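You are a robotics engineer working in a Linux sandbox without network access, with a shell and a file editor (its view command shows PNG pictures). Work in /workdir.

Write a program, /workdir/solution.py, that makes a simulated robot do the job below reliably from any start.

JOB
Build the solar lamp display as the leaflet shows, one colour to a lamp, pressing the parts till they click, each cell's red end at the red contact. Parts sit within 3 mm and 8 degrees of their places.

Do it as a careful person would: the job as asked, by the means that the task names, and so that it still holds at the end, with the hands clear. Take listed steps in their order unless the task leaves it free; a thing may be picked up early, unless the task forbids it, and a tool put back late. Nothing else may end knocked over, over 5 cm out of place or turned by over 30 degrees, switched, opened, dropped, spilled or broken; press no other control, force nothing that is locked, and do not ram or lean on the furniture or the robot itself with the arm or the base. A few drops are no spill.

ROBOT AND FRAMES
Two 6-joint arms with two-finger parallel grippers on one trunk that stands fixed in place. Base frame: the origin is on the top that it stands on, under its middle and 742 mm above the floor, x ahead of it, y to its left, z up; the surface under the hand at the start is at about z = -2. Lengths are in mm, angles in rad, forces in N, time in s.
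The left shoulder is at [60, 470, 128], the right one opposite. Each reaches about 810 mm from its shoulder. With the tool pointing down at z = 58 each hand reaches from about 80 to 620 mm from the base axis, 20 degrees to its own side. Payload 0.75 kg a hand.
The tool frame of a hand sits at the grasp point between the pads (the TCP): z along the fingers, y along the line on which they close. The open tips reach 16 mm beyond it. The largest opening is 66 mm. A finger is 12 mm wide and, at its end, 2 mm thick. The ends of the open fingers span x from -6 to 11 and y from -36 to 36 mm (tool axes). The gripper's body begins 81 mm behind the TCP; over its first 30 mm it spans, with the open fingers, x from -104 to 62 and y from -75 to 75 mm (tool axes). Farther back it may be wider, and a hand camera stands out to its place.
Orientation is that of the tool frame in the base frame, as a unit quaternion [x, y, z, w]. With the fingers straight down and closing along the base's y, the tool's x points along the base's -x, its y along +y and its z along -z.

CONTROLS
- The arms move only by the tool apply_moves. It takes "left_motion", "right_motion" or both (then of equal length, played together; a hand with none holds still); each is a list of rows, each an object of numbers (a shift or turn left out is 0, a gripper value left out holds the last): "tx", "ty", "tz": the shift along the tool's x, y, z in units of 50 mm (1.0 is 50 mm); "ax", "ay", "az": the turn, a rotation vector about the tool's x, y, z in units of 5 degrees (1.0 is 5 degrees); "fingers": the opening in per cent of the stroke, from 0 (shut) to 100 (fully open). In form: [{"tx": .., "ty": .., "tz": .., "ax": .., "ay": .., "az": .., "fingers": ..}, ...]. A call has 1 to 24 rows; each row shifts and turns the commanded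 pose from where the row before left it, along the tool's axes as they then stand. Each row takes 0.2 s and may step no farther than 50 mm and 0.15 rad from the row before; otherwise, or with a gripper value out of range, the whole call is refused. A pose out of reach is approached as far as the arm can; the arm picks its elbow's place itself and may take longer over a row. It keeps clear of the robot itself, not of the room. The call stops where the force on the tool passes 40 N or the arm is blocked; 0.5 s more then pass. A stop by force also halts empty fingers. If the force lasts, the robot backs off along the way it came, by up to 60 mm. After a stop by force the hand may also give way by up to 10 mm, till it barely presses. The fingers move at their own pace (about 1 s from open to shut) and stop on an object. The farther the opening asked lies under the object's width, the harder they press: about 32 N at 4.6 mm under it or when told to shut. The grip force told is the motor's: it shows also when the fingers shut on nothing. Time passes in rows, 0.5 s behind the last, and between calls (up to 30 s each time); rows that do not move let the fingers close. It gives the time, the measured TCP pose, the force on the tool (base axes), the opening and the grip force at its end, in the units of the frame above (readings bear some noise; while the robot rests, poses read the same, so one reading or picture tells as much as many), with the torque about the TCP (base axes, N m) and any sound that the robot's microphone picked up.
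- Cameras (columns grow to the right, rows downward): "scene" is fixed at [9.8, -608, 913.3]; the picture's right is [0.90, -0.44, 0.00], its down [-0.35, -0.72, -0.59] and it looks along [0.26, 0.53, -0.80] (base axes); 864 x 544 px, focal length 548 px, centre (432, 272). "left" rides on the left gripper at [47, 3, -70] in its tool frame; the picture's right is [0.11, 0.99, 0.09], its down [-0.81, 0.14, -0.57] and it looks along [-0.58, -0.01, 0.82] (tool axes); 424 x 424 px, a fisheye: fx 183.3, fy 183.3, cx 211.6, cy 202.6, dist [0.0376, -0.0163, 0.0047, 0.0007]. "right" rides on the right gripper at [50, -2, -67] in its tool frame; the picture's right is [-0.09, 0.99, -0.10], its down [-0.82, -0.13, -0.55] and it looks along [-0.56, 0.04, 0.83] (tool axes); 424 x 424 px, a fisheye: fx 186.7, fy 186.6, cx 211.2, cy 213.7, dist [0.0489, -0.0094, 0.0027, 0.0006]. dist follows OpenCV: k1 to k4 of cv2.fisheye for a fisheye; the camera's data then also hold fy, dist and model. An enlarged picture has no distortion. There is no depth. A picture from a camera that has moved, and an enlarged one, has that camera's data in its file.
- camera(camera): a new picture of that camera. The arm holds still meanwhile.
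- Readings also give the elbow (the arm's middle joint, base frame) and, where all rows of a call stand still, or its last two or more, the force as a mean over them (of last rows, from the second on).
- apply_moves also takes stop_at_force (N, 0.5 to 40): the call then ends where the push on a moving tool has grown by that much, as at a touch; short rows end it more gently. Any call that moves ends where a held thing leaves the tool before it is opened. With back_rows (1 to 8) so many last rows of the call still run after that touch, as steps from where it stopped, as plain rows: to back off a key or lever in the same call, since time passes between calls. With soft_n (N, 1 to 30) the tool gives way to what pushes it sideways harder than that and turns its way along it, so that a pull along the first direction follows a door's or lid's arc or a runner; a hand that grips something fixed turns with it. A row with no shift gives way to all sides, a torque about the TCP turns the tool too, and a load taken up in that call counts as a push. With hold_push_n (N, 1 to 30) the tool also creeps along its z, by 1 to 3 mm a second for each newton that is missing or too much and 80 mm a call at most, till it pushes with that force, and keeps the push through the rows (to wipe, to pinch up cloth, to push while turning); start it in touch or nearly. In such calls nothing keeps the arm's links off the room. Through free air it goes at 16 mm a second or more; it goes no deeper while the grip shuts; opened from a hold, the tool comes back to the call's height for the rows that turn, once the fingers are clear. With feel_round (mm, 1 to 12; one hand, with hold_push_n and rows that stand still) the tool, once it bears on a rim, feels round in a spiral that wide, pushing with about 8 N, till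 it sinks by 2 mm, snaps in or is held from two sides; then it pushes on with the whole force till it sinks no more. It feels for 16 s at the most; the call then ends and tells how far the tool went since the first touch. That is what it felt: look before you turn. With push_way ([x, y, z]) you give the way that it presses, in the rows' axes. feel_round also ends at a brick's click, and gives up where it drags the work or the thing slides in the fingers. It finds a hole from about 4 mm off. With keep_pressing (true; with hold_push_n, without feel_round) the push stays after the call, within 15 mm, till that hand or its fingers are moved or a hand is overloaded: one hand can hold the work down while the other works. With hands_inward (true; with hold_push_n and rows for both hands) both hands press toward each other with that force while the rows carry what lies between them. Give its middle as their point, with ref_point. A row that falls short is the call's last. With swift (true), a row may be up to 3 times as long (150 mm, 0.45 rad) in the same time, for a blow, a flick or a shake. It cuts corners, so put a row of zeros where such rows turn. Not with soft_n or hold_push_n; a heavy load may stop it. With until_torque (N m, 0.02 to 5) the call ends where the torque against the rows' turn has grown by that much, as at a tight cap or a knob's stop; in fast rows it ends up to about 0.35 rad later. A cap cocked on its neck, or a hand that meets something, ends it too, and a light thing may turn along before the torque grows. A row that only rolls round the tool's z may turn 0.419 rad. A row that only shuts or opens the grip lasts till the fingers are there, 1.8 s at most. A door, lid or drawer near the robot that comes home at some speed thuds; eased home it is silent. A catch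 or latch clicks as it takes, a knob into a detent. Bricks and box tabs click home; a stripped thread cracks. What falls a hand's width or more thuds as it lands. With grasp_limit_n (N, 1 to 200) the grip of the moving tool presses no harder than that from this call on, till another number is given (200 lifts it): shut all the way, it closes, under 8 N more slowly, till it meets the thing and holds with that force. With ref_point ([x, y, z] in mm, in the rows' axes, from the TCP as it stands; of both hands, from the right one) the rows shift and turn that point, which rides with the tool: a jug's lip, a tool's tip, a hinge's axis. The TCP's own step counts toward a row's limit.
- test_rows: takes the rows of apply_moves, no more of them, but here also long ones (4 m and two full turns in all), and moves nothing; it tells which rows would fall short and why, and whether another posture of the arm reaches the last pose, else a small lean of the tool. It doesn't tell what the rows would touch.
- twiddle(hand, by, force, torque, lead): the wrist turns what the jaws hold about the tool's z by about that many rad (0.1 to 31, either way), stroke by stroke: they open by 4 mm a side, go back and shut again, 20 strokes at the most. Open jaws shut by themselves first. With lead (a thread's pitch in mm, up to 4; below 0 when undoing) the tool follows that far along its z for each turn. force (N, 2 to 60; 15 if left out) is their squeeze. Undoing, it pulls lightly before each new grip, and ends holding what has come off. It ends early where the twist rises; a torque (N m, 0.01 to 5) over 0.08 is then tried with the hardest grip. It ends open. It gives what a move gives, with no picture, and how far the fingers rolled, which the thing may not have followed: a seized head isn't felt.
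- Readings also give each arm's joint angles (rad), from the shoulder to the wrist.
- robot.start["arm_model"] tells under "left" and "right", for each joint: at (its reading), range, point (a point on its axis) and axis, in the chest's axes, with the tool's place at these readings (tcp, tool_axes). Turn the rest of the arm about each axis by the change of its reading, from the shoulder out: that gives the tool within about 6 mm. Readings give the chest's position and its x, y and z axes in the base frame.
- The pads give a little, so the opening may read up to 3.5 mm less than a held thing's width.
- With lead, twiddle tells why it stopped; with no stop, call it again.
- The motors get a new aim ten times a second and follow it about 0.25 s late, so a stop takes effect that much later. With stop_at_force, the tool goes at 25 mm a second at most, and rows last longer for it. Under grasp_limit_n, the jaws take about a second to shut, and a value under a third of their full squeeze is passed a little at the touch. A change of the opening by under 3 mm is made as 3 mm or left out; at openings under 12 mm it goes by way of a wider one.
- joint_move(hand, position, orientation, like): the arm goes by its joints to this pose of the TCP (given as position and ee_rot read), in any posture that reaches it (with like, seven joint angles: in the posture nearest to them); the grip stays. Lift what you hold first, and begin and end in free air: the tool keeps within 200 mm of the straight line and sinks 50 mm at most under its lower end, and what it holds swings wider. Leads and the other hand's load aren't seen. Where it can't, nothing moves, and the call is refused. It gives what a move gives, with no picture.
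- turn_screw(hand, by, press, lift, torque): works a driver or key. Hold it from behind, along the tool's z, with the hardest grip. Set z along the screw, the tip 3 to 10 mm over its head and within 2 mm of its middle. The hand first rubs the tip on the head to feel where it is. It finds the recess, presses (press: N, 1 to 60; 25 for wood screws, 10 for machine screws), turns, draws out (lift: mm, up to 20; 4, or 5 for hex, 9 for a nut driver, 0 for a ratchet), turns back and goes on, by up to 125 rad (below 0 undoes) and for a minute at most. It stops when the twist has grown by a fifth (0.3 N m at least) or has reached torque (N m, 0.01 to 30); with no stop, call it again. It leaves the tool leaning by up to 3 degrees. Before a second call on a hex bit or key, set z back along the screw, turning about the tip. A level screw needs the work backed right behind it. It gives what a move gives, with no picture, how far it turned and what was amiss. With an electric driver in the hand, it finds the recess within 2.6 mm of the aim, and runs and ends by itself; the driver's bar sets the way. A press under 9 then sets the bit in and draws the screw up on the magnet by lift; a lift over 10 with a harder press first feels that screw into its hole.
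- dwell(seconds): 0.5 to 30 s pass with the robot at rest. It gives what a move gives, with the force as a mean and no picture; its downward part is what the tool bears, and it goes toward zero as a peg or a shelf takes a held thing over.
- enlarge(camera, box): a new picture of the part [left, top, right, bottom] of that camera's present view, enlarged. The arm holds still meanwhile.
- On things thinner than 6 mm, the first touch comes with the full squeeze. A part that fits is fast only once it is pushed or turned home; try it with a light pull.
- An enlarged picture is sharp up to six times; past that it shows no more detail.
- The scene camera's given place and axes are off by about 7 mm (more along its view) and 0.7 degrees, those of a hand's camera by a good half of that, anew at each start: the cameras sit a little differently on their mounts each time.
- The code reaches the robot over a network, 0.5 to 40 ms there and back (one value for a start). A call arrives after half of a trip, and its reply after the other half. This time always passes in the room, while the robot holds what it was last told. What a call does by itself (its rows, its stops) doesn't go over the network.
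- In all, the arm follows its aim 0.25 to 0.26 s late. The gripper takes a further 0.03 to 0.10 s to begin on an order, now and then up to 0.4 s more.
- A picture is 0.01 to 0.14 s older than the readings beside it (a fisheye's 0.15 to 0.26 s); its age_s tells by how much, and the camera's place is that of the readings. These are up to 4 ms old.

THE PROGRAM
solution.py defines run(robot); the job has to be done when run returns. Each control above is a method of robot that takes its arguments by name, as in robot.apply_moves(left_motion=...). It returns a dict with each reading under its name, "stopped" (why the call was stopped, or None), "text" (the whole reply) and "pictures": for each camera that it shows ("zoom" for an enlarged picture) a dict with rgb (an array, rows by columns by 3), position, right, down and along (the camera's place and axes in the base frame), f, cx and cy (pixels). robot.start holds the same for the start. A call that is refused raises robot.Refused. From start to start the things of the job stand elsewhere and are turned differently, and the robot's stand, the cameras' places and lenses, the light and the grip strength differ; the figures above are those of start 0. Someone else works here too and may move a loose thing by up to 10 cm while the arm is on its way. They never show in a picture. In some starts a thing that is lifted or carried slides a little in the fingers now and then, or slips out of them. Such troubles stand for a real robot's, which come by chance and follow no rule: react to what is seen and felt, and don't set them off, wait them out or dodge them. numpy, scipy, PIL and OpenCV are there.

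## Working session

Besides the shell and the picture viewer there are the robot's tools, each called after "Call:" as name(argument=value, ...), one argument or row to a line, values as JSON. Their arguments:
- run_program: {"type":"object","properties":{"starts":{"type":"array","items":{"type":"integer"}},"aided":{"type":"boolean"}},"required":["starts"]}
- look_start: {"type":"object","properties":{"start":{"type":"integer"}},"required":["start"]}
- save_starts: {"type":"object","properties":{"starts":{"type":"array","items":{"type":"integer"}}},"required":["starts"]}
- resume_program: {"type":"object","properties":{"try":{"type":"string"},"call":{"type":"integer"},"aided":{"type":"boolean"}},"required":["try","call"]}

Start 0 reads:
t: 0.0
left_position: [355.5, 220.2, 231.7]
left_ee_rot: [0.002, 1.0, 0.007, -0.009]
left_force: [-0.2, 0.1, -0.5]
left_moment: [-0.03, -0.04, -0.02]
left_finger_gap: 65.9
left_grasp_force: 0.1
left_joint angles: [0.702, 0.108, 0.0, 1.424, 0.0, 1.632, 0.698]
left_elbow: [129.9, 411.0, 419.9]
right_position: [342.5, -77.0, 230.3]
right_ee_rot: [-0.004, 1.0, -0.009, -0.007]
right_force: [0.0, -0.6, -0.6]
right_moment: [-0.03, 0.01, -0.02]
right_finger_gap: 65.9
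right_grasp_force: 0.0
right_joint angles: [0.948, 0.501, 0.0, 0.841, 0.002, 1.822, 0.939]
right_elbow: [174.9, -311.0, 362.0]
chest position: [0.3, 0.0, 128.0]
chest axes: [[1.0, -0.0004, 0.0], [0.0004, 1.0, 0.0], [0.0, 0.0, 1.0]]
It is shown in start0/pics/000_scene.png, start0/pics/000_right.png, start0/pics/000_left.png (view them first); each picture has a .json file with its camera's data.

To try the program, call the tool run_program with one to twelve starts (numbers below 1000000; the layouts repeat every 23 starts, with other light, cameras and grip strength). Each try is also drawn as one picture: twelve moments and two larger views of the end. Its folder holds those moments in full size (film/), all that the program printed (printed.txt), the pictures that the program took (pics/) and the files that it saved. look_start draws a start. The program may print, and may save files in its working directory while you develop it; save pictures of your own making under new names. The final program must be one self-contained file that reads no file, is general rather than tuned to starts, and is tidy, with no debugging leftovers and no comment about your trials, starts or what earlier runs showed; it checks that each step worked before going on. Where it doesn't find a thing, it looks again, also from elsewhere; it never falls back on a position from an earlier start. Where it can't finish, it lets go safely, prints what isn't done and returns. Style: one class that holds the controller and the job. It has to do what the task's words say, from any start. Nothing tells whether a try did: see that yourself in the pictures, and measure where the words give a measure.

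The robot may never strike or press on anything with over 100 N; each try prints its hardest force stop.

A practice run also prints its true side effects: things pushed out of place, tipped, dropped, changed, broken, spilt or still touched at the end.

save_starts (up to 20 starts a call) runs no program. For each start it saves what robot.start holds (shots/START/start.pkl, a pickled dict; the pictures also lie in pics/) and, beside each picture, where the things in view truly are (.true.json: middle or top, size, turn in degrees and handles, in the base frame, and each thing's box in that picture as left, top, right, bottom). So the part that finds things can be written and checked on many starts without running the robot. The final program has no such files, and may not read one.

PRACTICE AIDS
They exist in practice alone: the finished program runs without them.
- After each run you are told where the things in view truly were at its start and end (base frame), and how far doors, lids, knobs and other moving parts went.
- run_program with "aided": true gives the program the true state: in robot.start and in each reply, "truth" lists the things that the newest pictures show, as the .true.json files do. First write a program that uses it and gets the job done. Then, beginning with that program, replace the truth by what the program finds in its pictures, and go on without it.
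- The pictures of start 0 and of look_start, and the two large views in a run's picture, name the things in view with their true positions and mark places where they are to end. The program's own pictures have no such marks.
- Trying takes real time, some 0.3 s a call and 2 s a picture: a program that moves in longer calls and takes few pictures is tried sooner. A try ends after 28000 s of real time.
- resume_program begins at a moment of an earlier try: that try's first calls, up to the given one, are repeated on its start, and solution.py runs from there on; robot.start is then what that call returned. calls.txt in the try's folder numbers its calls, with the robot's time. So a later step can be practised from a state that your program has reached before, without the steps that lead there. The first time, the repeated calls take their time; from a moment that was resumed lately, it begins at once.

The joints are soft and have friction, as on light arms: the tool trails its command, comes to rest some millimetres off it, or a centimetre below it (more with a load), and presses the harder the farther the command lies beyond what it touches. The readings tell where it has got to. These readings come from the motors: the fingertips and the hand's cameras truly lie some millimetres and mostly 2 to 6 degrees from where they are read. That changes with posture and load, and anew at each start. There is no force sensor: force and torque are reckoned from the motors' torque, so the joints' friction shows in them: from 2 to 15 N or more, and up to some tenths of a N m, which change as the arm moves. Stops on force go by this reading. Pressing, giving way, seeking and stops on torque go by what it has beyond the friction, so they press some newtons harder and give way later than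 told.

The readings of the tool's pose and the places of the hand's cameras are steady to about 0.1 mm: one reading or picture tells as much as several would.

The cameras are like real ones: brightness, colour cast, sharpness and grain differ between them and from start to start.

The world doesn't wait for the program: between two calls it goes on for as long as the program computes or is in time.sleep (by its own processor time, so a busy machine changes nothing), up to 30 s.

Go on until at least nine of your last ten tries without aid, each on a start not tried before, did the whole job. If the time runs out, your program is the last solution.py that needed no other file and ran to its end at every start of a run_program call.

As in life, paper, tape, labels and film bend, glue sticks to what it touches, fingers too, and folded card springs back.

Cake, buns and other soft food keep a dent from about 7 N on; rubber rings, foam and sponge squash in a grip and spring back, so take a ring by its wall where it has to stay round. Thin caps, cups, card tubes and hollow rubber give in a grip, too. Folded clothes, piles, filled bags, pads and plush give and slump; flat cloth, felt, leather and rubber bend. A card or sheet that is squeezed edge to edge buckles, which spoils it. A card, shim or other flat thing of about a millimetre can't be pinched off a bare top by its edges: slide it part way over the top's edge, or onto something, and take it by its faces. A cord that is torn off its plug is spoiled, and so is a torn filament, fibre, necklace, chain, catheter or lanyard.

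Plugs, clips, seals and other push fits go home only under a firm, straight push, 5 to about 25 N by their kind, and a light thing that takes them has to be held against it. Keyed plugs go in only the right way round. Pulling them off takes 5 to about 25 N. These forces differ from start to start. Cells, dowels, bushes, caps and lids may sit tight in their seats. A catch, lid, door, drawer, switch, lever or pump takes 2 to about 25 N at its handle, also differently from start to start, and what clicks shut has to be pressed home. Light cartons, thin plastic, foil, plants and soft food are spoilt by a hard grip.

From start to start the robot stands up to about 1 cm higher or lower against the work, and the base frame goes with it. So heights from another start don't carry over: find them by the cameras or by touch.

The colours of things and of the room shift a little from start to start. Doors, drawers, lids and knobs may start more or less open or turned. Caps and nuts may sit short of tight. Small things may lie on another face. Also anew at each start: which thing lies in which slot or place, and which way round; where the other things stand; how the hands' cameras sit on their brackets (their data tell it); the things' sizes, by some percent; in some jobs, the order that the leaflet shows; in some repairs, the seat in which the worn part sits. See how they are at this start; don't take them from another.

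```bash
cd /workdir; ls -laR . | head -50; cat start0/pics/*.json; nproc; free -g; python3 -c "import cv2, scipy, numpy; print(cv2.__version__, scipy.__version__, numpy.__version__)"
```

```text
.:
total 16
drwxr-xr-x  4 agent agent 4096 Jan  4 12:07 .
drwxr-xr-x 22 root  root  4096 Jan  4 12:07 ..
drwxr-xr-x  2 agent agent 4096 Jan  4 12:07 pics
drwxr-xr-x  3 agent agent 4096 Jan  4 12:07 start0

./pics:
total 8
drwxr-xr-x 2 agent agent 4096 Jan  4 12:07 .
drwxr-xr-x 4 agent agent 4096 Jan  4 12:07 ..

./start0:
total 12
drwxr-xr-x 3 agent agent 4096 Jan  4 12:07 .
drwxr-xr-x 4 agent agent 4096 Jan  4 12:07 ..
drwxr-xr-x 2 agent agent 4096 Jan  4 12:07 pics

./start0/pics:
total 1092
drwxr-xr-x 2 agent agent   4096 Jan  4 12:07 .
drwxr-xr-x 3 agent agent   4096 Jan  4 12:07 ..
-rw-r--r-- 1 agent agent    269 Jan  1  1970 000_left.json
-rw-r--r-- 1 agent agent 275206 Jan  1  1970 000_left.png
-rw-r--r-- 1 agent agent    271 Jan  1  1970 000_right.json
-rw-r--r-- 1 agent agent 230986 Jan  1  1970 000_right.png
-rw-r--r-- 1 agent agent    193 Jan  1  1970 000_scene.json
-rw-r--r-- 1 agent agent 585017 Jan  1  1970 000_scene.png
{"position": [308.4, 221.6, 302.2], "right": [-0.1034, 0.9922, -0.07], "down": [0.8201, 0.1248, 0.5584], "along": [0.5628, 0.0003, -0.8266], "f": 183.3, "cx": 211.6, "cy": 202.6, "fy": 183.3, "dist": [0.0376, -0.0163, 0.0047, 0.0007], "model": "fisheye", "age_s": 0.24}{"position": [293.9, -78.4, 299.0], "right": [0.0851, 0.9927, 0.0856], "down": [0.8306, -0.1181, 0.5442], "along": [0.5503, 0.0248, -0.8345], "f": 186.7, "cx": 211.2, "cy": 213.7, "fy": 186.6, "dist": [0.0489, -0.0094, 0.0027, 0.0006], "model": "fisheye", "age_s": 0.163}{"position": [9.8, -608.0, 913.3], "right": [0.8973, -0.4414, 0.0], "down": [-0.355, -0.7216, -0.5944], "along": [0.2624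, 0.5334, -0.8042], "f": 547.5, "cx": 432.0, "cy": 272.0, "age_s": 0.041}2
               total        used        free      shared  buff/cache   available
Mem:               3           0           3           0           0           3
Swap:              0           0           0
4.12.0 1.16.1 2.3.5
```

View /workdir/start0/pics/000_scene.png

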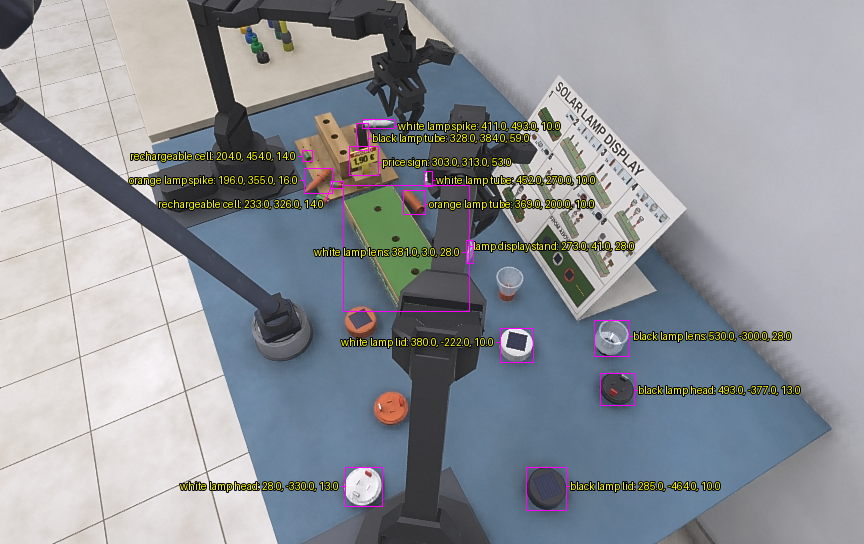

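View /workdir/start0/pics/000_right.png

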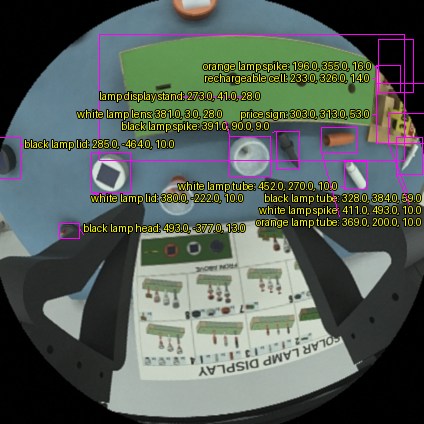

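View /workdir/start0/pics/000_left.png

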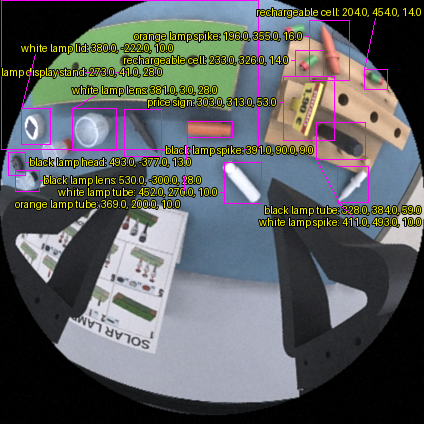

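Call:
save_starts(
  starts=[0,1,2,3,4,5,6,7,8,9,10,11],
)

```text
shots/0: start.pkl, pics/000_scene.true.json, pics/000_right.true.json, pics/000_left.true.json
shots/1: start.pkl, pics/000_scene.true.json, pics/000_right.true.json, pics/000_left.true.json
shots/2: start.pkl, pics/000_scene.true.json, pics/000_right.true.json, pics/000_left.true.json
shots/3: start.pkl, pics/000_scene.true.json, pics/000_right.true.json, pics/000_left.true.json
shots/4: start.pkl, pics/000_scene.true.json, pics/000_right.true.json, pics/000_left.true.json
shots/5: start.pkl, pics/000_scene.true.json, pics/000_right.true.json, pics/000_left.true.json
shots/6: start.pkl, pics/000_scene.true.json, pics/000_right.true.json, pics/000_left.true.json
shots/7: start.pkl, pics/000_scene.true.json, pics/000_right.true.json, pics/000_left.true.json
shots/8: start.pkl, pics/000_scene.true.json, pics/000_right.true.json, pics/000_left.true.json
shots/9: start.pkl, pics/000_scene.true.json, pics/000_right.true.json, pics/000_left.true.json
shots/10: start.pkl, pics/000_scene.true.json, pics/000_right.true.json, pics/000_left.true.json
shots/11: start.pkl, pics/000_scene.true.json, pics/000_right.true.json, pics/000_left.true.json
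```

Call:
look_start(
  start=1,
)

```text
t: 0.0
left_position: [350.3, 41.0, 227.9]
left_ee_rot: [0.004, 1.0, 0.011, -0.007]
left_force: [-2.3, 2.3, -3.1]
left_moment: [-0.08, -0.03, -0.01]
left_finger_gap: 66.0
left_grasp_force: 0.2
left_joint angles: [0.976, 0.752, 0.0, 0.403, 0.002, 2.012, 0.969]
left_elbow: [199.0, 264.2, 306.1]
right_position: [269.5, -229.9, 320.8]
right_ee_rot: [-0.002, 1.0, -0.009, -0.007]
right_force: [0.0, -0.9, -1.3]
right_moment: [0.04, -0.03, 0.0]
right_finger_gap: 66.0
right_grasp_force: 0.1
right_joint angles: [0.853, -0.077, 0.0, 1.346, 0.0, 1.894, 0.848]
right_elbow: [83.9, -441.8, 431.9]
chest position: [-0.1, -0.0, 127.8]
chest axes: [[1.0, -0.0001, 0.0], [0.0001, 1.0, 0.0], [0.0, 0.0, 1.0]]
pictures: runs/002_start1/pics/000_scene.png, runs/002_start1/pics/000_right.png, runs/002_start1/pics/000_left.png
```

```bash
cd /workdir; ls shots/0 shots/0/pics; cat shots/0/pics/000_scene.true.json; echo; python3 -c "
import pickle
d=pickle.load(open('shots/0/start.pkl','rb'))
for k,v in d.items():
    if k=='pictures':
        for c,p in v.items(): print(c,{a:(b if a!='rgb' else b.shape) for a,b in p.items()})
    else: print(k,':',v)
"
```

```text
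shots/0:
pics
start.pkl

shots/0/pics:
000_left.json
000_left.png
000_left.true.json
000_right.json
000_right.png
000_right.true.json
000_scene.json
000_scene.png
000_scene.true.json
{"time_s": 0.0, "things": [{"name": "lamp display stand", "centre": [273.0, 41.0, 28.0], "size": [374.0, 114.0, 60.0], "yaw": -91.0, "tilt": 0, "foot_top_z": [-2.0, 59.0], "box": [343, 185, 469, 311]}, {"name": "price sign", "centre": [303.0, 313.0, 53.0], "size": [62.0, 4.0, 94.0], "yaw": -2.0, "tilt": 2, "foot_top_z": [7.0, 100.0], "box": [349, 146, 378, 175]}, {"name": "black lamp spike", "centre": [391.0, 90.0, 9.0], "size": [23.0, 23.0, 83.0], "yaw": -46.0, "tilt": 83, "foot_top_z": [-12.0, 29.0]}, {"name": "black lamp tube", "centre": [328.0, 384.0, 59.0], "size": [23.0, 23.0, 104.0], "yaw": -12.0, "tilt": 0, "foot_top_z": [7.0, 111.0], "box": [356, 123, 368, 150]}, {"name": "black lamp lens", "centre": [530.0, -300.0, 28.0], "size": [52.0, 52.0, 60.0], "yaw": 98.0, "tilt": 0, "foot_top_z": [-2.0, 59.0], "box": [594, 320, 629, 356]}, {"name": "black lamp head", "centre": [493.0, -377.0, 13.0], "size": [58.0, 58.0, 30.0], "yaw": -159.0, "tilt": 0, "foot_top_z": [-2.0, 28.0], "box": [600, 373, 634, 405]}, {"name": "rechargeable cell", "centre": [204.0, 454.0, 14.0], "size": [29.0, 14.0, 14.0], "yaw": 94.0, "tilt": 0, "foot_top_z": [7.0, 21.0], "box": [302, 150, 312, 161]}, {"name": "black lamp lid", "centre": [285.0, -464.0, 10.0], "size": [59.0, 59.0, 24.0], "yaw": 173.0, "tilt": 0, "foot_top_z": [-2.0, 22.0], "box": [526, 467, 566, 510]}, {"name": "white lamp spike", "centre": [411.0, 493.0, 10.0], "size": [23.0, 23.0, 83.0], "yaw": -56.0, "tilt": 80, "foot_top_z": [-11.0, 30.0], "box": [362, 119, 394, 128]}, {"name": "white lamp tube", "centre": [452.0, 270.0, 10.0], "size": [23.0, 23.0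, 85.0], "yaw": 50.0, "tilt": 90, "foot_top_z": [-2.0, 21.0], "box": [424, 171, 432, 186]}, {"name": "white lamp lens", "centre": [381.0, 3.0, 28.0], "size": [58.0, 58.0, 60.0], "yaw": -98.0, "tilt": 0, "foot_top_z": [-2.0, 59.0], "box": [466, 240, 473, 263]}, {"name": "white lamp head", "centre": [28.0, -330.0, 13.0], "size": [58.0, 58.0, 30.0], "yaw": 35.0, "tilt": 0, "foot_top_z": [-2.0, 28.0], "box": [345, 467, 382, 506]}, {"name": "rechargeable cell", "centre": [233.0, 326.0, 14.0], "size": [29.0, 14.0, 14.0], "yaw": -36.0, "tilt": 0, "foot_top_z": [7.0, 21.0], "box": [330, 181, 343, 188]}, {"name": "white lamp lid", "centre": [380.0, -222.0, 10.0], "size": [59.0, 59.0, 24.0], "yaw": -132.0, "tilt": 0, "foot_top_z": [-2.0, 22.0], "box": [500, 328, 533, 362]}, {"name": "orange lamp spike", "centre": [196.0, 355.0, 16.0], "size": [23.0, 23.0, 83.0], "yaw": -83.0, "tilt": 80, "foot_top_z": [-7.0, 39.0], "box": [304, 168, 332, 193]}, {"name": "orange lamp tube", "centre": [369.0, 200.0, 10.0], "size": [23.0, 23.0, 66.0], "yaw": -84.0, "tilt": 90, "foot_top_z": [-2.0, 21.0], "box": [403, 190, 425, 214]}]}
stopped : None
text : t: 0.0
left_position: [355.5, 220.2, 231.7]
left_ee_rot: [0.002, 1.0, 0.007, -0.009]
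left_force: [-0.2, 0.1, -0.5]
left_moment: [-0.03, -0.04, -0.02]
left_finger_gap: 65.9
left_grasp_force: 0.1
left_joint angles: [0.702, 0.108, 0.0, 1.424, 0.0, 1.632, 0.698]
left_elbow: [129.9, 411.0, 419.9]
right_position: [342.5, -77.0, 230.3]
right_ee_rot: [-0.004, 1.0, -0.009, -0.007]
right_force: [0.0, -0.6, -0.6]
right_moment: [-0.03, 0.01, -0.02]
right_finger_gap: 65.9
right_grasp_force: 0.0
right_joint angles: [0.948, 0.501, 0.0, 0.841, 0.002, 1.822, 0.939]
right_elbow: [174.9, -311.0, 362.0]
chest position: [0.3, 0.0, 128.0]
chest axes: [[1.0, -0.0004, 0.0], [0.0004, 1.0, 0.0], [0.0, 0.0, 1.0]]
t : 0.0
left_position : [355.5, 220.2, 231.7]
left_ee_rot : [0.002, 1.0, 0.007, -0.009]
left_force : [-0.2, 0.1, -0.5]
left_moment : [-0.03, -0.04, -0.02]
left_finger_gap : 65.9
left_grasp_force : 0.1
left_joint angles : [0.702, 0.108, 0.0, 1.424, 0.0, 1.632, 0.698]
left_elbow : [129.9, 411.0, 419.9]
right_position : [342.5, -77.0, 230.3]
right_ee_rot : [-0.004, 1.0, -0.009, -0.007]
right_force : [0.0, -0.6, -0.6]
right_moment : [-0.03, 0.01, -0.02]
right_finger_gap : 65.9
right_grasp_force : 0.0
right_joint angles : [0.948, 0.501, 0.0, 0.841, 0.002, 1.822, 0.939]
right_elbow : [174.9, -311.0, 362.0]
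chest position : [0.3, 0.0, 128.0]
chest axes : [[1.0, -0.0004, 0.0], [0.0004, 1.0, 0.0], [0.0, 0.0, 1.0]]
scene {'position': array([   9.8, -608. ,  913.3]), 'right': array([ 0.8973, -0.4414,  0.    ]), 'down': array([-0.355 , -0.7216, -0.5944]), 'along': array([ 0.2624,  0.5334, -0.8042]), 'f': 547.5, 'cx': 432.0, 'cy': 272.0, 'age_s': 0.041, 'rgb': (544, 864, 3)}
right {'position': array([293.9, -78.4, 299. ]), 'right': array([0.0851, 0.9927, 0.0856]), 'down': array([ 0.8306, -0.1181,  0.5442]), 'along': array([ 0.5503,  0.0248, -0.8345]), 'f': 186.7, 'cx': 211.2, 'cy': 213.7, 'fy': 186.6, 'dist': array([ 0.0489, -0.0094,  0.0027,  0.0006]), 'model': 'fisheye', 'age_s': 0.163, 'rgb': (424, 424, 3)}
left {'position': array([308.4, 221.6, 302.2]), 'right': array([-0.1034,  0.9922, -0.07  ]), 'down': array([0.8201, 0.1248, 0.5584]), 'along': array([ 5.628e-01,  3.000e-04, -8.266e-01]), 'f': 183.3, 'cx': 211.6, 'cy': 202.6, 'fy': 183.3, 'dist': array([ 0.0376, -0.0163,  0.0047,  0.0007]), 'model': 'fisheye', 'age_s': 0.24, 'rgb': (424, 424, 3)}
arm_model : {'left': {'at': [0.70162, 0.10821, 0.0, 1.42384, 0.00035, 1.63258, 0.69831], 'range': [[-3.05433, 3.05433], [-1.81514, 1.22173], [0.0, 0.0], [0.03491, 3.10669], [-3.05433, 3.05433], [-1.8326, 2.19911], [-3.05433, 3.05433]], 'point': [[60.0, 470.0, -48.0], [60.0, 470.0, 0.0], [60.0, 470.0, 0.0], [129.9, 410.9, 291.9], [282.6, 281.9, 299.6], [358.9, 217.4, 303.5], [357.1, 218.9, 198.8]], 'axis': [[0.0, 0.0, -1.0], [0.6455, 0.7638, 0.0], [0.0, 0.0, 0.0], [0.6455, 0.7638, 0.0], [-0.7632, 0.645, -0.0389], [0.6455, 0.7638, -0.0004], [0.0177, -0.0145, 0.9997]], 'slides': [False, False, False, False, False, False, False], 'tcp': [355.4, 220.3, 103.8], 'tool_axes': [[-0.9999, 0.0024, 0.017], [0.0027, 0.9999, 0.0144], [-0.0169, 0.0145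, -0.9998]]}, 'right': {'at': [0.94702, 0.50161, 0.0, 0.84177, 0.00192, 1.82195, 0.93864], 'range': [[-3.05433, 3.05433], [-1.81514, 1.22173], [0.0, 0.0], [0.03491, 3.10669], [-3.05433, 3.05433], [-1.8326, 2.19911], [-3.05433, 3.05433]], 'point': [[60.0, -470.0, -48.0], [60.0, -470.0, 0.0], [60.0, -470.0, 0.0], [174.8, -310.5, 234.5], [288.6, -152.4, 279.5], [345.5, -73.3, 302.1], [343.9, -75.2, 197.4]], 'axis': [[0.0, 0.0, 1.0], [-0.8116, 0.5842, 0.0], [0.0, 0.0, 0.0], [-0.8116, 0.5842, 0.0], [0.5691, 0.7907, 0.2255], [-0.8119, 0.5838, 0.0019], [-0.0153, -0.0181, -0.9997]], 'slides': [False, False, False, False, False, False, False], 'tcp': [342.5, -76.9, 102.4], 'tool_axes': [[-0.9999, -0.0078, 0.0147], [-0.0081, 0.9998, -0.018], [-0.0146, -0.0181, -0.9997]]}}
```

View /workdir/runs/002_start1/pics/000_scene.png

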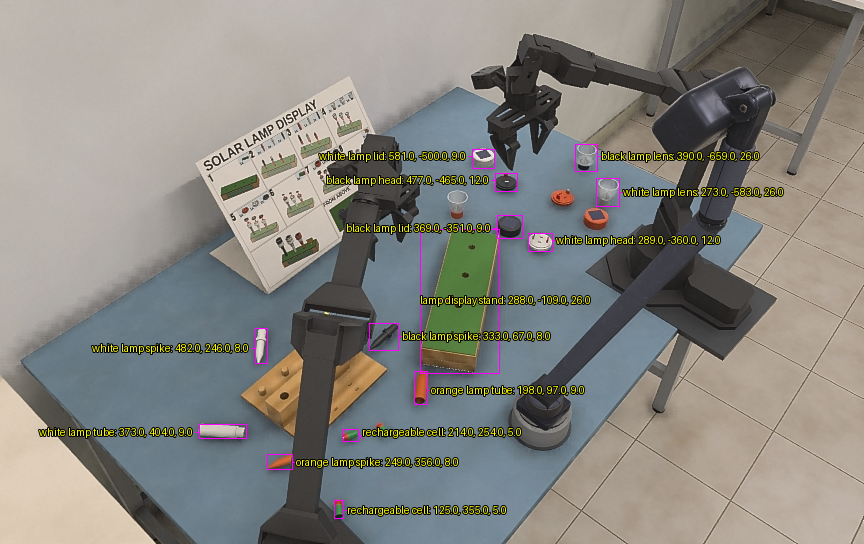

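```bash
cd /workdir; mkdir -p v; cat > show.py <<'E'
import pickle,json,sys,numpy as np,cv2
for s in range(12):
    d=pickle.load(open(f'shots/{s}/start.pkl','rb'))
    p=d['pictures']['scene']
    print(s,p['position'],p['along'],p['f'],d['left_position'],d['right_position'],d['chest position'])
    th={}
    for c in ('scene','left','right'):
        for t in json.load(open(f'shots/{s}/pics/000_{c}.true.json'))['things']:
            th[(t['name'],tuple(t['centre']))]=t
    for k,t in sorted(th.items()): print('    ',t['name'],t['centre'],t['size'],t['yaw'],t['tilt'],t['foot_top_z'],{a:b for a,b in t.items() if a not in('name','centre','size','yaw','tilt','foot_top_z','box')})
for g in range(3):
    ims=[pickle.load(open(f'shots/{s}/start.pkl','rb'))['pictures']['scene']['rgb'] for s in range(g*4,g*4+4)]
    im=np.vstack([np.hstack(ims[:2]),np.hstack(ims[2:])])
    cv2.imwrite(f'v/g{g}.png',im[...,::-1])
E
python3 show.py
```

```text
0 [   9.8 -608.   913.3] [ 0.2624  0.5334 -0.8042] 547.5 [355.5, 220.2, 231.7] [342.5, -77.0, 230.3] [0.3, 0.0, 128.0]
     black lamp head [493.0, -377.0, 13.0] [58.0, 58.0, 30.0] -159.0 0 [-2.0, 28.0] {}
     black lamp lens [530.0, -300.0, 28.0] [52.0, 52.0, 60.0] 98.0 0 [-2.0, 59.0] {}
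     black lamp lid [285.0, -464.0, 10.0] [59.0, 59.0, 24.0] 173.0 0 [-2.0, 22.0] {}
     black lamp spike [391.0, 90.0, 9.0] [23.0, 23.0, 83.0] -46.0 83 [-12.0, 29.0] {}
     black lamp tube [328.0, 384.0, 59.0] [23.0, 23.0, 104.0] -12.0 0 [7.0, 111.0] {}
     lamp display stand [273.0, 41.0, 28.0] [374.0, 114.0, 60.0] -91.0 0 [-2.0, 59.0] {}
     orange lamp spike [196.0, 355.0, 16.0] [23.0, 23.0, 83.0] -83.0 80 [-7.0, 39.0] {}
     orange lamp tube [369.0, 200.0, 10.0] [23.0, 23.0, 66.0] -84.0 90 [-2.0, 21.0] {}
     price sign [303.0, 313.0, 53.0] [62.0, 4.0, 94.0] -2.0 2 [7.0, 100.0] {}
     rechargeable cell [204.0, 454.0, 14.0] [29.0, 14.0, 14.0] 94.0 0 [7.0, 21.0] {}
     rechargeable cell [233.0, 326.0, 14.0] [29.0, 14.0, 14.0] -36.0 0 [7.0, 21.0] {}
     white lamp head [28.0, -330.0, 13.0] [58.0, 58.0, 30.0] 35.0 0 [-2.0, 28.0] {}
     white lamp lens [381.0, 3.0, 28.0] [58.0, 58.0, 60.0] -98.0 0 [-2.0, 59.0] {}
     white lamp lid [380.0, -222.0, 10.0] [59.0, 59.0, 24.0] -132.0 0 [-2.0, 22.0] {}
     white lamp spike [411.0, 493.0, 10.0] [23.0, 23.0, 83.0] -56.0 80 [-11.0, 30.0] {}
     white lamp tube [452.0, 270.0, 10.0] [23.0, 23.0, 85.0] 50.0 90 [-2.0, 21.0] {}
1 [-372.6  662.7 1104. ] [ 0.5019 -0.4968 -0.7081] 735.0 [350.3, 41.0, 227.9] [269.5, -229.9, 320.8] [-0.1, -0.0, 127.8]
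     black lamp head [477.0, -465.0, 12.0] [52.0, 52.0, 27.0] -45.0 0 [-1.0, 26.0] {}
     black lamp lens [390.0, -659.0, 26.0] [46.0, 46.0, 54.0] 148.0 0 [-1.0, 53.0] {}
     black lamp lid [369.0, -351.0, 9.0] [53.0, 53.0, 21.0] -75.0 0 [-1.0, 20.0] {}
     black lamp spike [333.0, 67.0, 8.0] [20.0, 20.0, 74.0] 92.0 83 [-7.0, 22.0] {}
     black lamp tube [403.0, 173.0, 53.0] [20.0, 20.0, 93.0] 157.0 0 [6.0, 99.0] {}
     lamp display stand [288.0, -109.0, 26.0] [335.0, 102.0, 54.0] 124.0 0 [-1.0, 53.0] {}
     orange lamp spike [249.0, 356.0, 8.0] [20.0, 20.0, 74.0] 126.0 83 [-9.0, 24.0] {}
     orange lamp tube [198.0, 97.0, 9.0] [20.0, 20.0, 60.0] 130.0 90 [-1.0, 19.0] {}
     price sign [372.0, 141.0, 48.0] [56.0, 4.0, 84.0] 6.0 2 [6.0, 90.0] {}
     rechargeable cell [125.0, 355.0, 5.0] [26.0, 13.0, 13.0] -35.0 0 [-1.0, 11.0] {}
     rechargeable cell [214.0, 254.0, 5.0] [26.0, 13.0, 13.0] 69.0 0 [-1.0, 11.0] {}
     white lamp head [289.0, -360.0, 12.0] [52.0, 52.0, 27.0] -156.0 0 [-1.0, 26.0] {}
     white lamp lens [273.0, -583.0, 26.0] [52.0, 52.0, 54.0] -175.0 0 [-1.0, 53.0] {}
     white lamp lid [581.0, -500.0, 9.0] [53.0, 53.0, 21.0] 70.0 0 [-1.0, 20.0] {}
     white lamp spike [482.0, 246.0, 8.0] [20.0, 20.0, 74.0] 62.0 83 [-10.0, 25.0] {}
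     white lamp tube [373.0, 404.0, 9.0] [20.0, 20.0, 76.0] -49.0 90 [-3.0, 20.0] {}
2 [-524.2  699.6  861.3] [ 0.657  -0.5059 -0.559 ] 747.3 [286.3, 28.5, 228.8] [295.1, -195.5, 283.4] [-0.2, 0.1, 127.9]
     black lamp head [676.0, -425.0, 12.0] [60.0, 60.0, 31.0] 13.0 0 [-4.0, 27.0] {}
     black lamp lens [419.0, -528.0, 27.0] [54.0, 54.0, 62.0] 62.0 0 [-4.0, 58.0] {}
     black lamp lid [515.0, -6.0, 8.0] [61.0, 61.0, 25.0] -23.0 0 [-4.0, 21.0] {}
     black lamp spike [442.0, 409.0, 6.0] [24.0, 24.0, 86.0] 24.0 83 [-12.0, 25.0] {}
     black lamp tube [411.0, 251.0, 58.0] [24.0, 24.0, 108.0] -173.0 0 [5.0, 112.0] {}
     lamp display stand [339.0, -58.0, 27.0] [387.0, 118.0, 62.0] -83.0 0 [-4.0, 58.0] {}
     orange lamp spike [195.0, 303.0, 6.0] [24.0, 24.0, 86.0] 3.0 83 [-12.0, 25.0] {}
     orange lamp tube [260.0, 243.0, 16.0] [24.0, 24.0, 69.0] -149.0 90 [5.0, 28.0] {}
     price sign [378.0, 186.0, 53.0] [65.0, 4.0, 97.0] 9.0 2 [5.0, 101.0] {}
     rechargeable cell [191.0, 356.0, 3.0] [30.0, 15.0, 15.0] 32.0 0 [-4.0, 11.0] {}
     rechargeable cell [252.0, 315.0, 12.0] [30.0, 15.0, 15.0] 94.0 0 [5.0, 19.0] {}
     white lamp head [346.0, -342.0, 12.0] [60.0, 60.0, 31.0] 1.0 0 [-4.0, 27.0] {}
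     white lamp lens [545.0, -187.0, 27.0] [60.0, 60.0, 62.0] 151.0 0 [-4.0, 58.0] {}
     white lamp lid [482.0, -412.0, 8.0] [61.0, 61.0, 25.0] -91.0 0 [-4.0, 21.0] {}
     white lamp spike [446.0, 57.0, 7.0] [24.0, 24.0, 86.0] -94.0 83 [-14.0, 27.0] {}
     white lamp tube [500.0, 160.0, 8.0] [24.0, 24.0, 88.0] 61.0 90 [-4.0, 20.0] {}
3 [-300.7  814.8 1527.4] [ 0.3418 -0.4871 -0.8037] 747.3 [346.1, 66.2, 223.1] [352.6, -223.0, 224.5] [-0.0, -0.1, 128.2]
     black lamp head [451.0, -344.0, 7.0] [54.0, 54.0, 28.0] 149.0 0 [-7.0, 21.0] {}
     black lamp lens [391.0, -277.0, 21.0] [48.0, 48.0, 56.0] -154.0 0 [-7.0, 48.0] {}
     black lamp lid [247.0, -539.0, 4.0] [55.0, 55.0, 22.0] 73.0 0 [-7.0, 15.0] {}
     black lamp spike [222.0, 291.0, 2.0] [21.0, 21.0, 77.0] 83.0 83 [-13.0, 17.0] {}
     black lamp tube [431.0, 210.0, 48.0] [21.0, 21.0, 96.0] -44.0 0 [0.0, 96.0] {}
     lamp display stand [315.0, -35.0, 21.0] [346.0, 106.0, 56.0] -27.0 0 [-7.0, 48.0] {}
     orange lamp spike [181.0, 136.0, 2.0] [21.0, 21.0, 77.0] -156.0 83 [-16.0, 20.0] {}
     orange lamp tube [230.0, 197.0, 3.0] [21.0, 21.0, 61.0] 85.0 90 [-7.0, 14.0] {}
     price sign [393.0, 154.0, 44.0] [58.0, 4.0, 86.0] 4.0 0 [0.0, 87.0] {}
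     rechargeable cell [250.0, 356.0, -1.0] [27.0, 13.0, 13.0] -92.0 67 [-9.0, 8.0] {}
     rechargeable cell [313.0, 291.0, 7.0] [27.0, 13.0, 13.0] 146.0 0 [0.0, 14.0] {}
     white lamp head [177.0, -636.0, 7.0] [54.0, 54.0, 28.0] 99.0 0 [-7.0, 21.0] {}
     white lamp lens [214.0, -330.0, 21.0] [54.0, 54.0, 56.0] -16.0 0 [-7.0, 48.0] {}
     white lamp lid [138.0, -354.0, 4.0] [55.0, 55.0, 22.0] 94.0 0 [-7.0, 15.0] {}
     white lamp spike [519.0, 136.0, 2.0] [21.0, 21.0, 77.0] 111.0 83 [-13.0, 17.0] {}
     white lamp tube [536.0, 251.0, 3.0] [21.0, 21.0, 79.0] 21.0 90 [-7.0, 14.0] {}
4 [-338.4  909.1 1078.2] [ 0.3815 -0.6014 -0.7019] 747.3 [327.6, 130.9, 227.3] [326.4, -132.2, 250.8] [-0.0, -0.1, 128.2]
     black lamp head [517.0, -165.0, 10.0] [56.0, 56.0, 29.0] 158.0 0 [-4.0, 25.0] {}
     black lamp lens [132.0, -219.0, 25.0] [50.0, 50.0, 58.0] -145.0 0 [-4.0, 54.0] {}
     black lamp lid [288.0, -466.0, 7.0] [57.0, 57.0, 23.0] 10.0 0 [-4.0, 19.0] {}
     black lamp spike [473.0, 198.0, 5.0] [22.0, 22.0, 81.0] -93.0 83 [-10.0, 21.0] {}
     black lamp tube [408.0, 302.0, 54.0] [22.0, 22.0, 101.0] 145.0 0 [4.0, 104.0] {}
     lamp display stand [319.0, 8.0, 25.0] [363.0, 111.0, 58.0] -88.0 0 [-4.0, 54.0] {}
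     orange lamp spike [282.0, 482.0, 5.0] [22.0, 22.0, 81.0] 8.0 83 [-10.0, 21.0] {}
     orange lamp tube [455.0, 99.0, 7.0] [22.0, 22.0, 64.0] -131.0 90 [-4.0, 18.0] {}
     price sign [368.0, 246.0, 49.0] [60.0, 4.0, 91.0] 0.0 2 [4.0, 94.0] {}
     rechargeable cell [67.0, 248.0, 3.0] [28.0, 14.0, 14.0] -115.0 0 [-4.0, 9.0] {}
     rechargeable cell [114.0, 322.0, 3.0] [28.0, 14.0, 14.0] 17.0 0 [-4.0, 9.0] {}
     white lamp head [135.0, -319.0, 10.0] [56.0, 56.0, 29.0] 132.0 0 [-4.0, 25.0] {}
     white lamp lens [322.0, -283.0, 25.0] [56.0, 56.0, 58.0] -31.0 0 [-4.0, 54.0] {}
     white lamp lid [420.0, -529.0, 7.0] [57.0, 57.0, 23.0] -94.0 0 [-4.0, 19.0] {}
     white lamp spike [474.0, 298.0, 5.0] [22.0, 22.0, 81.0] 65.0 83 [-10.0, 21.0] {}
     white lamp tube [404.0, 492.0, 7.0] [22.0, 22.0, 83.0] -50.0 90 [-4.0, 18.0] {}
5 [-151.3  988.7  998.4] [ 0.3052 -0.7051 -0.6401] 747.3 [282.1, 62.1, 264.8] [351.9, -225.1, 226.6] [0.1, -0.1, 128.0]
     black lamp head [347.0, -290.0, 7.0] [55.0, 55.0, 29.0] -121.0 0 [-7.0, 22.0] {}
     black lamp lens [199.0, -436.0, 22.0] [49.0, 49.0, 57.0] 166.0 0 [-7.0, 50.0] {}
     black lamp lid [98.0, -106.0, 4.0] [56.0, 56.0, 23.0] -67.0 0 [-7.0, 16.0] {}
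     black lamp spike [456.0, 417.0, 8.0] [22.0, 22.0, 79.0] -23.0 70 [-18.0, 33.0] {}
     black lamp tube [389.0, 273.0, 50.0] [22.0, 22.0, 99.0] -124.0 0 [1.0, 100.0] {}
     lamp display stand [348.0, 32.0, 22.0] [355.0, 109.0, 57.0] -171.0 0 [-7.0, 50.0] {}
     orange lamp spike [420.0, 163.0, 3.0] [22.0, 22.0, 79.0] 52.0 83 [-13.0, 18.0] {}
     orange lamp tube [79.0, 285.0, 4.0] [22.0, 22.0, 63.0] -118.0 90 [-7.0, 15.0] {}
     price sign [373.0, 233.0, 45.0] [59.0, 4.0, 89.0] -3.0 2 [1.0, 90.0] {}
     rechargeable cell [97.0, 194.0, 0.0] [28.0, 14.0, 14.0] -50.0 0 [-7.0, 7.0] {}
     rechargeable cell [159.0, 316.0, 0.0] [28.0, 14.0, 14.0] -1.0 0 [-7.0, 7.0] {}
     white lamp head [166.0, -289.0, 7.0] [55.0, 55.0, 29.0] 100.0 0 [-7.0, 22.0] {}
     white lamp lens [481.0, -165.0, 22.0] [55.0, 55.0, 57.0] 37.0 0 [-7.0, 50.0] {}
     white lamp lid [234.0, -240.0, 4.0] [56.0, 56.0, 23.0] 152.0 0 [-7.0, 16.0] {}
     white lamp spike [508.0, 282.0, 3.0] [22.0, 22.0, 79.0] 44.0 83 [-13.0, 18.0] {}
     white lamp tube [603.0, 305.0, 4.0] [22.0, 22.0, 81.0] -124.0 90 [-7.0, 15.0] {}
6 [-733.5 1073.  1186.6] [ 0.5711 -0.5885 -0.5723] 747.3 [287.5, 9.9, 228.7] [275.1, -223.9, 316.4] [-0.1, 0.1, 128.1]
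     black lamp head [124.0, -324.0, 11.0] [57.0, 57.0, 29.0] 38.0 0 [-3.0, 26.0] {}
     black lamp lens [582.0, -538.0, 26.0] [51.0, 51.0, 59.0] -124.0 0 [-3.0, 56.0] {}
     black lamp lid [412.0, -546.0, 8.0] [58.0, 58.0, 23.0] 112.0 0 [-3.0, 20.0] {}
     black lamp spike [320.0, 149.0, 14.0] [22.0, 22.0, 81.0] -37.0 83 [-3.0, 32.0] {}
     black lamp tube [406.0, 203.0, 56.0] [22.0, 22.0, 102.0] 75.0 0 [5.0, 106.0] {}
     lamp display stand [378.0, -86.0, 26.0] [365.0, 112.0, 59.0] 61.0 0 [-3.0, 56.0] {}
     orange lamp spike [488.0, 308.0, 7.0] [22.0, 22.0, 81.0] -176.0 83 [-13.0, 26.0] {}
     orange lamp tube [149.0, 102.0, 8.0] [22.0, 22.0, 65.0] 101.0 90 [-3.0, 19.0] {}
     price sign [388.0, 161.0, 50.0] [61.0, 4.0, 91.0] 1.0 2 [5.0, 96.0] {}
     rechargeable cell [216.0, 475.0, 4.0] [28.0, 14.0, 14.0] -177.0 0 [-3.0, 11.0] {}
     rechargeable cell [306.0, 264.0, 12.0] [28.0, 14.0, 14.0] 9.0 0 [5.0, 19.0] {}
     white lamp head [244.0, -337.0, 11.0] [57.0, 57.0, 29.0] -62.0 0 [-3.0, 26.0] {}
     white lamp lens [461.0, -284.0, 26.0] [57.0, 57.0, 59.0] 106.0 0 [-3.0, 56.0] {}
     white lamp lid [327.0, -400.0, 8.0] [58.0, 58.0, 23.0] -89.0 0 [-3.0, 20.0] {}
     white lamp spike [191.0, -14.0, 6.0] [22.0, 22.0, 81.0] 57.0 83 [-11.0, 24.0] {}
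     white lamp tube [84.0, 247.0, 8.0] [22.0, 22.0, 83.0] -131.0 90 [-3.0, 19.0] {}
7 [-177.8 -809.8 1173.1] [ 0.3482  0.483  -0.8034] 747.3 [336.9, 102.6, 251.0] [305.9, -175.5, 263.8] [-0.1, -0.2, 127.9]
     black lamp head [333.0, -542.0, 10.0] [56.0, 56.0, 29.0] -149.0 0 [-5.0, 24.0] {}
     black lamp lens [479.0, -328.0, 24.0] [50.0, 50.0, 59.0] 123.0 0 [-5.0, 53.0] {}
     black lamp lid [187.0, -201.0, 7.0] [57.0, 57.0, 23.0] 11.0 0 [-5.0, 18.0] {}
     black lamp spike [305.0, 96.0, 5.0] [22.0, 22.0, 81.0] -177.0 83 [-11.0, 20.0] {}
     black lamp tube [364.0, 209.0, 53.0] [22.0, 22.0, 101.0] 24.0 0 [3.0, 104.0] {}
     lamp display stand [310.0, -24.0, 24.0] [363.0, 111.0, 59.0] 1.0 0 [-5.0, 53.0] {}
     orange lamp spike [443.0, 294.0, 5.0] [22.0, 22.0, 81.0] 155.0 83 [-13.0, 22.0] {}
     orange lamp tube [489.0, 141.0, 6.0] [22.0, 22.0, 65.0] 93.0 90 [-5.0, 17.0] {}
     price sign [319.0, 179.0, 48.0] [61.0, 4.0, 91.0] 1.0 2 [3.0, 94.0] {}
     rechargeable cell [168.0, 250.0, 2.0] [28.0, 14.0, 14.0] -68.0 0 [-5.0, 9.0] {}
     rechargeable cell [236.0, 331.0, 10.0] [28.0, 14.0, 14.0] -113.0 0 [3.0, 17.0] {}
     white lamp head [602.0, -321.0, 10.0] [56.0, 56.0, 29.0] -157.0 0 [-5.0, 24.0] {}
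     white lamp lens [382.0, -307.0, 24.0] [56.0, 56.0, 59.0] 57.0 0 [-5.0, 53.0] {}
     white lamp lid [370.0, -227.0, 7.0] [57.0, 57.0, 23.0] 116.0 0 [-5.0, 18.0] {}
     white lamp spike [408.0, 155.0, 5.0] [22.0, 22.0, 81.0] 3.0 83 [-15.0, 24.0] {}
     white lamp tube [110.0, 258.0, 6.0] [22.0, 22.0, 83.0] 84.0 90 [-5.0, 17.0] {}
8 [-243.3 -705.9 1233.2] [ 0.332   0.4861 -0.8084] 747.3 [286.8, 208.9, 298.7] [285.6, -17.6, 222.4] [-0.1, -0.0, 127.9]
     black lamp head [508.0, -134.0, 5.0] [59.0, 59.0, 30.0] -122.0 0 [-10.0, 21.0] {}
     black lamp lens [415.0, -218.0, 21.0] [53.0, 53.0, 61.0] -34.0 0 [-10.0, 51.0] {}
     black lamp lid [264.0, -475.0, 2.0] [60.0, 60.0, 24.0] 110.0 0 [-10.0, 14.0] {}
     black lamp tube [466.0, 362.0, 51.0] [23.0, 23.0, 105.0] -157.0 0 [-2.0, 104.0] {}
     lamp display stand [268.0, 137.0, 21.0] [378.0, 116.0, 61.0] -13.0 0 [-10.0, 51.0] {}
     orange lamp lens [490.0, -314.0, 21.0] [53.0, 53.0, 61.0] 67.0 0 [-10.0, 51.0] {}
     orange lamp spike [480.0, 597.0, 0.0] [23.0, 23.0, 84.0] 67.0 83 [-21.0, 21.0] {}
     orange lamp tube [251.0, 286.0, 2.0] [23.0, 23.0, 67.0] -77.0 90 [-10.0, 13.0] {}
     price sign [420.0, 333.0, 46.0] [63.0, 4.0, 95.0] -5.0 6 [-2.0, 93.0] {}
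     rechargeable cell [188.0, 273.0, -3.0] [29.0, 14.0, 14.0] 42.0 0 [-10.0, 4.0] {}
     rechargeable cell [262.0, 533.0, -3.0] [29.0, 14.0, 14.0] -89.0 0 [-10.0, 4.0] {}
     white lamp head [487.0, 37.0, 5.0] [59.0, 59.0, 30.0] -30.0 0 [-10.0, 21.0] {}
     white lamp lens [86.0, -87.0, 21.0] [59.0, 59.0, 61.0] -160.0 0 [-10.0, 51.0] {}
     white lamp lid [564.0, -194.0, 2.0] [60.0, 60.0, 24.0] 142.0 0 [-10.0, 14.0] {}
     white lamp spike [302.0, 470.0, 4.0] [23.0, 23.0, 84.0] -134.0 98 [-18.0, 26.0] {}
     white lamp tube [635.0, 414.0, 2.0] [23.0, 23.0, 86.0] 51.0 90 [-10.0, 13.0] {}
9 [-179.7 1425.2 1103.7] [ 0.2246 -0.7832 -0.5798] 747.3 [339.2, 95.6, 230.5] [308.6, -170.8, 276.8] [-0.0, 0.0, 128.1]
     black lamp head [477.0, -341.0, 14.0] [54.0, 54.0, 28.0] 155.0 0 [0.0, 28.0] {}
     black lamp lens [103.0, -319.0, 28.0] [48.0, 48.0, 56.0] 37.0 0 [0.0, 56.0] {}
     black lamp lid [257.0, -556.0, 11.0] [55.0, 55.0, 22.0] -133.0 0 [0.0, 22.0] {}
     black lamp spike [370.0, 472.0, 9.0] [21.0, 21.0, 77.0] 100.0 83 [-7.0, 26.0] {}
     black lamp tube [465.0, 302.0, 56.0] [21.0, 21.0, 96.0] 91.0 0 [8.0, 104.0] {}
     lamp display stand [321.0, -6.0, 28.0] [347.0, 106.0, 56.0] -96.0 0 [0.0, 56.0] {}
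     orange lamp spike [207.0, 368.0, 9.0] [21.0, 21.0, 77.0] 121.0 83 [-8.0, 27.0] {}
     orange lamp tube [407.0, 450.0, 11.0] [21.0, 21.0, 62.0] 4.0 90 [0.0, 21.0] {}
     price sign [428.0, 227.0, 51.0] [58.0, 4.0, 87.0] -2.0 2 [8.0, 95.0] {}
     rechargeable cell [274.0, 323.0, 7.0] [27.0, 13.0, 13.0] 101.0 73 [-1.0, 15.0] {}
     rechargeable cell [322.0, 469.0, 7.0] [27.0, 13.0, 13.0] 164.0 0 [0.0, 13.0] {}
     white lamp head [152.0, -183.0, 14.0] [54.0, 54.0, 28.0] -120.0 0 [0.0, 28.0] {}
     white lamp lens [474.0, -99.0, 28.0] [54.0, 54.0, 56.0] -165.0 0 [0.0, 56.0] {}
     white lamp lid [407.0, -486.0, 11.0] [55.0, 55.0, 22.0] -92.0 0 [0.0, 22.0] {}
     white lamp spike [195.0, 149.0, 9.0] [21.0, 21.0, 77.0] 177.0 83 [-6.0, 24.0] {}
     white lamp tube [105.0, 184.0, 11.0] [21.0, 21.0, 79.0] 62.0 90 [0.0, 21.0] {}
10 [-371.7 -755.8  978.9] [ 0.5234  0.5322 -0.6654] 747.3 [369.6, 264.4, 228.7] [347.0, -51.2, 226.3] [0.1, 0.0, 127.9]
     black lamp head [322.0, -415.0, 12.0] [52.0, 52.0, 27.0] -143.0 0 [-2.0, 25.0] {}
     black lamp lens [599.0, -229.0, 25.0] [46.0, 46.0, 54.0] -8.0 0 [-2.0, 52.0] {}
     black lamp lid [277.0, -227.0, 9.0] [53.0, 53.0, 21.0] -135.0 0 [-2.0, 20.0] {}
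     black lamp spike [295.0, 582.0, 7.0] [20.0, 20.0, 74.0] -24.0 83 [-11.0, 25.0] {}
     black lamp tube [423.0, 385.0, 52.0] [20.0, 20.0, 92.0] -94.0 0 [6.0, 98.0] {}
     lamp display stand [318.0, 67.0, 25.0] [333.0, 102.0, 54.0] -89.0 0 [-2.0, 52.0] {}
     orange lamp spike [477.0, 264.0, 7.0] [20.0, 20.0, 74.0] -35.0 83 [-7.0, 22.0] {}
     orange lamp tube [201.0, 223.0, 8.0] [20.0, 20.0, 59.0] 75.0 90 [-2.0, 19.0] {}
     price sign [382.0, 333.0, 47.0] [55.0, 4.0, 83.0] -4.0 2 [6.0, 89.0] {}
     rechargeable cell [373.0, 597.0, 5.0] [26.0, 13.0, 13.0] -61.0 0 [-2.0, 11.0] {}
     rechargeable cell [410.0, 440.0, 12.0] [26.0, 13.0, 13.0] 58.0 0 [6.0, 18.0] {}
     white lamp head [435.0, 139.0, 12.0] [52.0, 52.0, 27.0] 80.0 0 [-2.0, 25.0] {}
     white lamp lens [481.0, -403.0, 25.0] [52.0, 52.0, 54.0] 142.0 0 [-2.0, 52.0] {}
     white lamp lid [97.0, -256.0, 9.0] [53.0, 53.0, 21.0] 177.0 0 [-2.0, 20.0] {}
     white lamp spike [483.0, 411.0, 9.0] [20.0, 20.0, 74.0] 80.0 91 [-6.0, 24.0] {}
     white lamp tube [563.0, 245.0, 8.0] [20.0, 20.0, 76.0] -101.0 90 [-2.0, 19.0] {}
11 [160.2 615.  949.2] [ 0.0672 -0.5783 -0.8131] 504.1 [335.0, 111.1, 224.1] [308.0, -172.5, 254.1] [0.0, 0.1, 127.9]
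     black lamp head [280.0, -538.0, 8.0] [55.0, 55.0, 29.0] 146.0 0 [-7.0, 22.0] {}
     black lamp lens [139.0, -618.0, 22.0] [49.0, 49.0, 57.0] 154.0 0 [-7.0, 51.0] {}
     black lamp lid [419.0, -177.0, 5.0] [56.0, 56.0, 23.0] -175.0 0 [-7.0, 16.0] {}
     black lamp spike [593.0, 118.0, 3.0] [22.0, 22.0, 79.0] -177.0 83 [-14.0, 20.0] {}
     black lamp tube [434.0, 187.0, 51.0] [22.0, 22.0, 99.0] 0.0 0 [1.0, 100.0] {}
     lamp display stand [305.0, -135.0, 22.0] [355.0, 109.0, 57.0] -90.0 0 [-7.0, 51.0] {}
     orange lamp spike [535.0, 278.0, 3.0] [22.0, 22.0, 79.0] 136.0 83 [-12.0, 18.0] {}
     orange lamp tube [531.0, -122.0, 4.0] [22.0, 22.0, 63.0] 8.0 90 [-7.0, 15.0] {}
     price sign [388.0, 137.0, 46.0] [59.0, 4.0, 89.0] -6.0 2 [1.0, 90.0] {}
     rechargeable cell [151.0, 329.0, 0.0] [28.0, 14.0, 14.0] -166.0 0 [-7.0, 7.0] {}
     rechargeable cell [344.0, 380.0, 0.0] [28.0, 14.0, 14.0] 116.0 0 [-7.0, 7.0] {}
     white lamp head [206.0, -58.0, 8.0] [55.0, 55.0, 29.0] 87.0 0 [-7.0, 22.0] {}
     white lamp lens [464.0, -595.0, 22.0] [55.0, 55.0, 57.0] 81.0 0 [-7.0, 51.0] {}
     white lamp lid [471.0, -263.0, 5.0] [56.0, 56.0, 23.0] 38.0 0 [-7.0, 16.0] {}
     white lamp spike [451.0, 402.0, 3.0] [22.0, 22.0, 79.0] 114.0 83 [-12.0, 18.0] {}
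     white lamp tube [551.0, 192.0, 4.0] [22.0, 22.0, 81.0] -24.0 90 [-7.0, 15.0] {}
```

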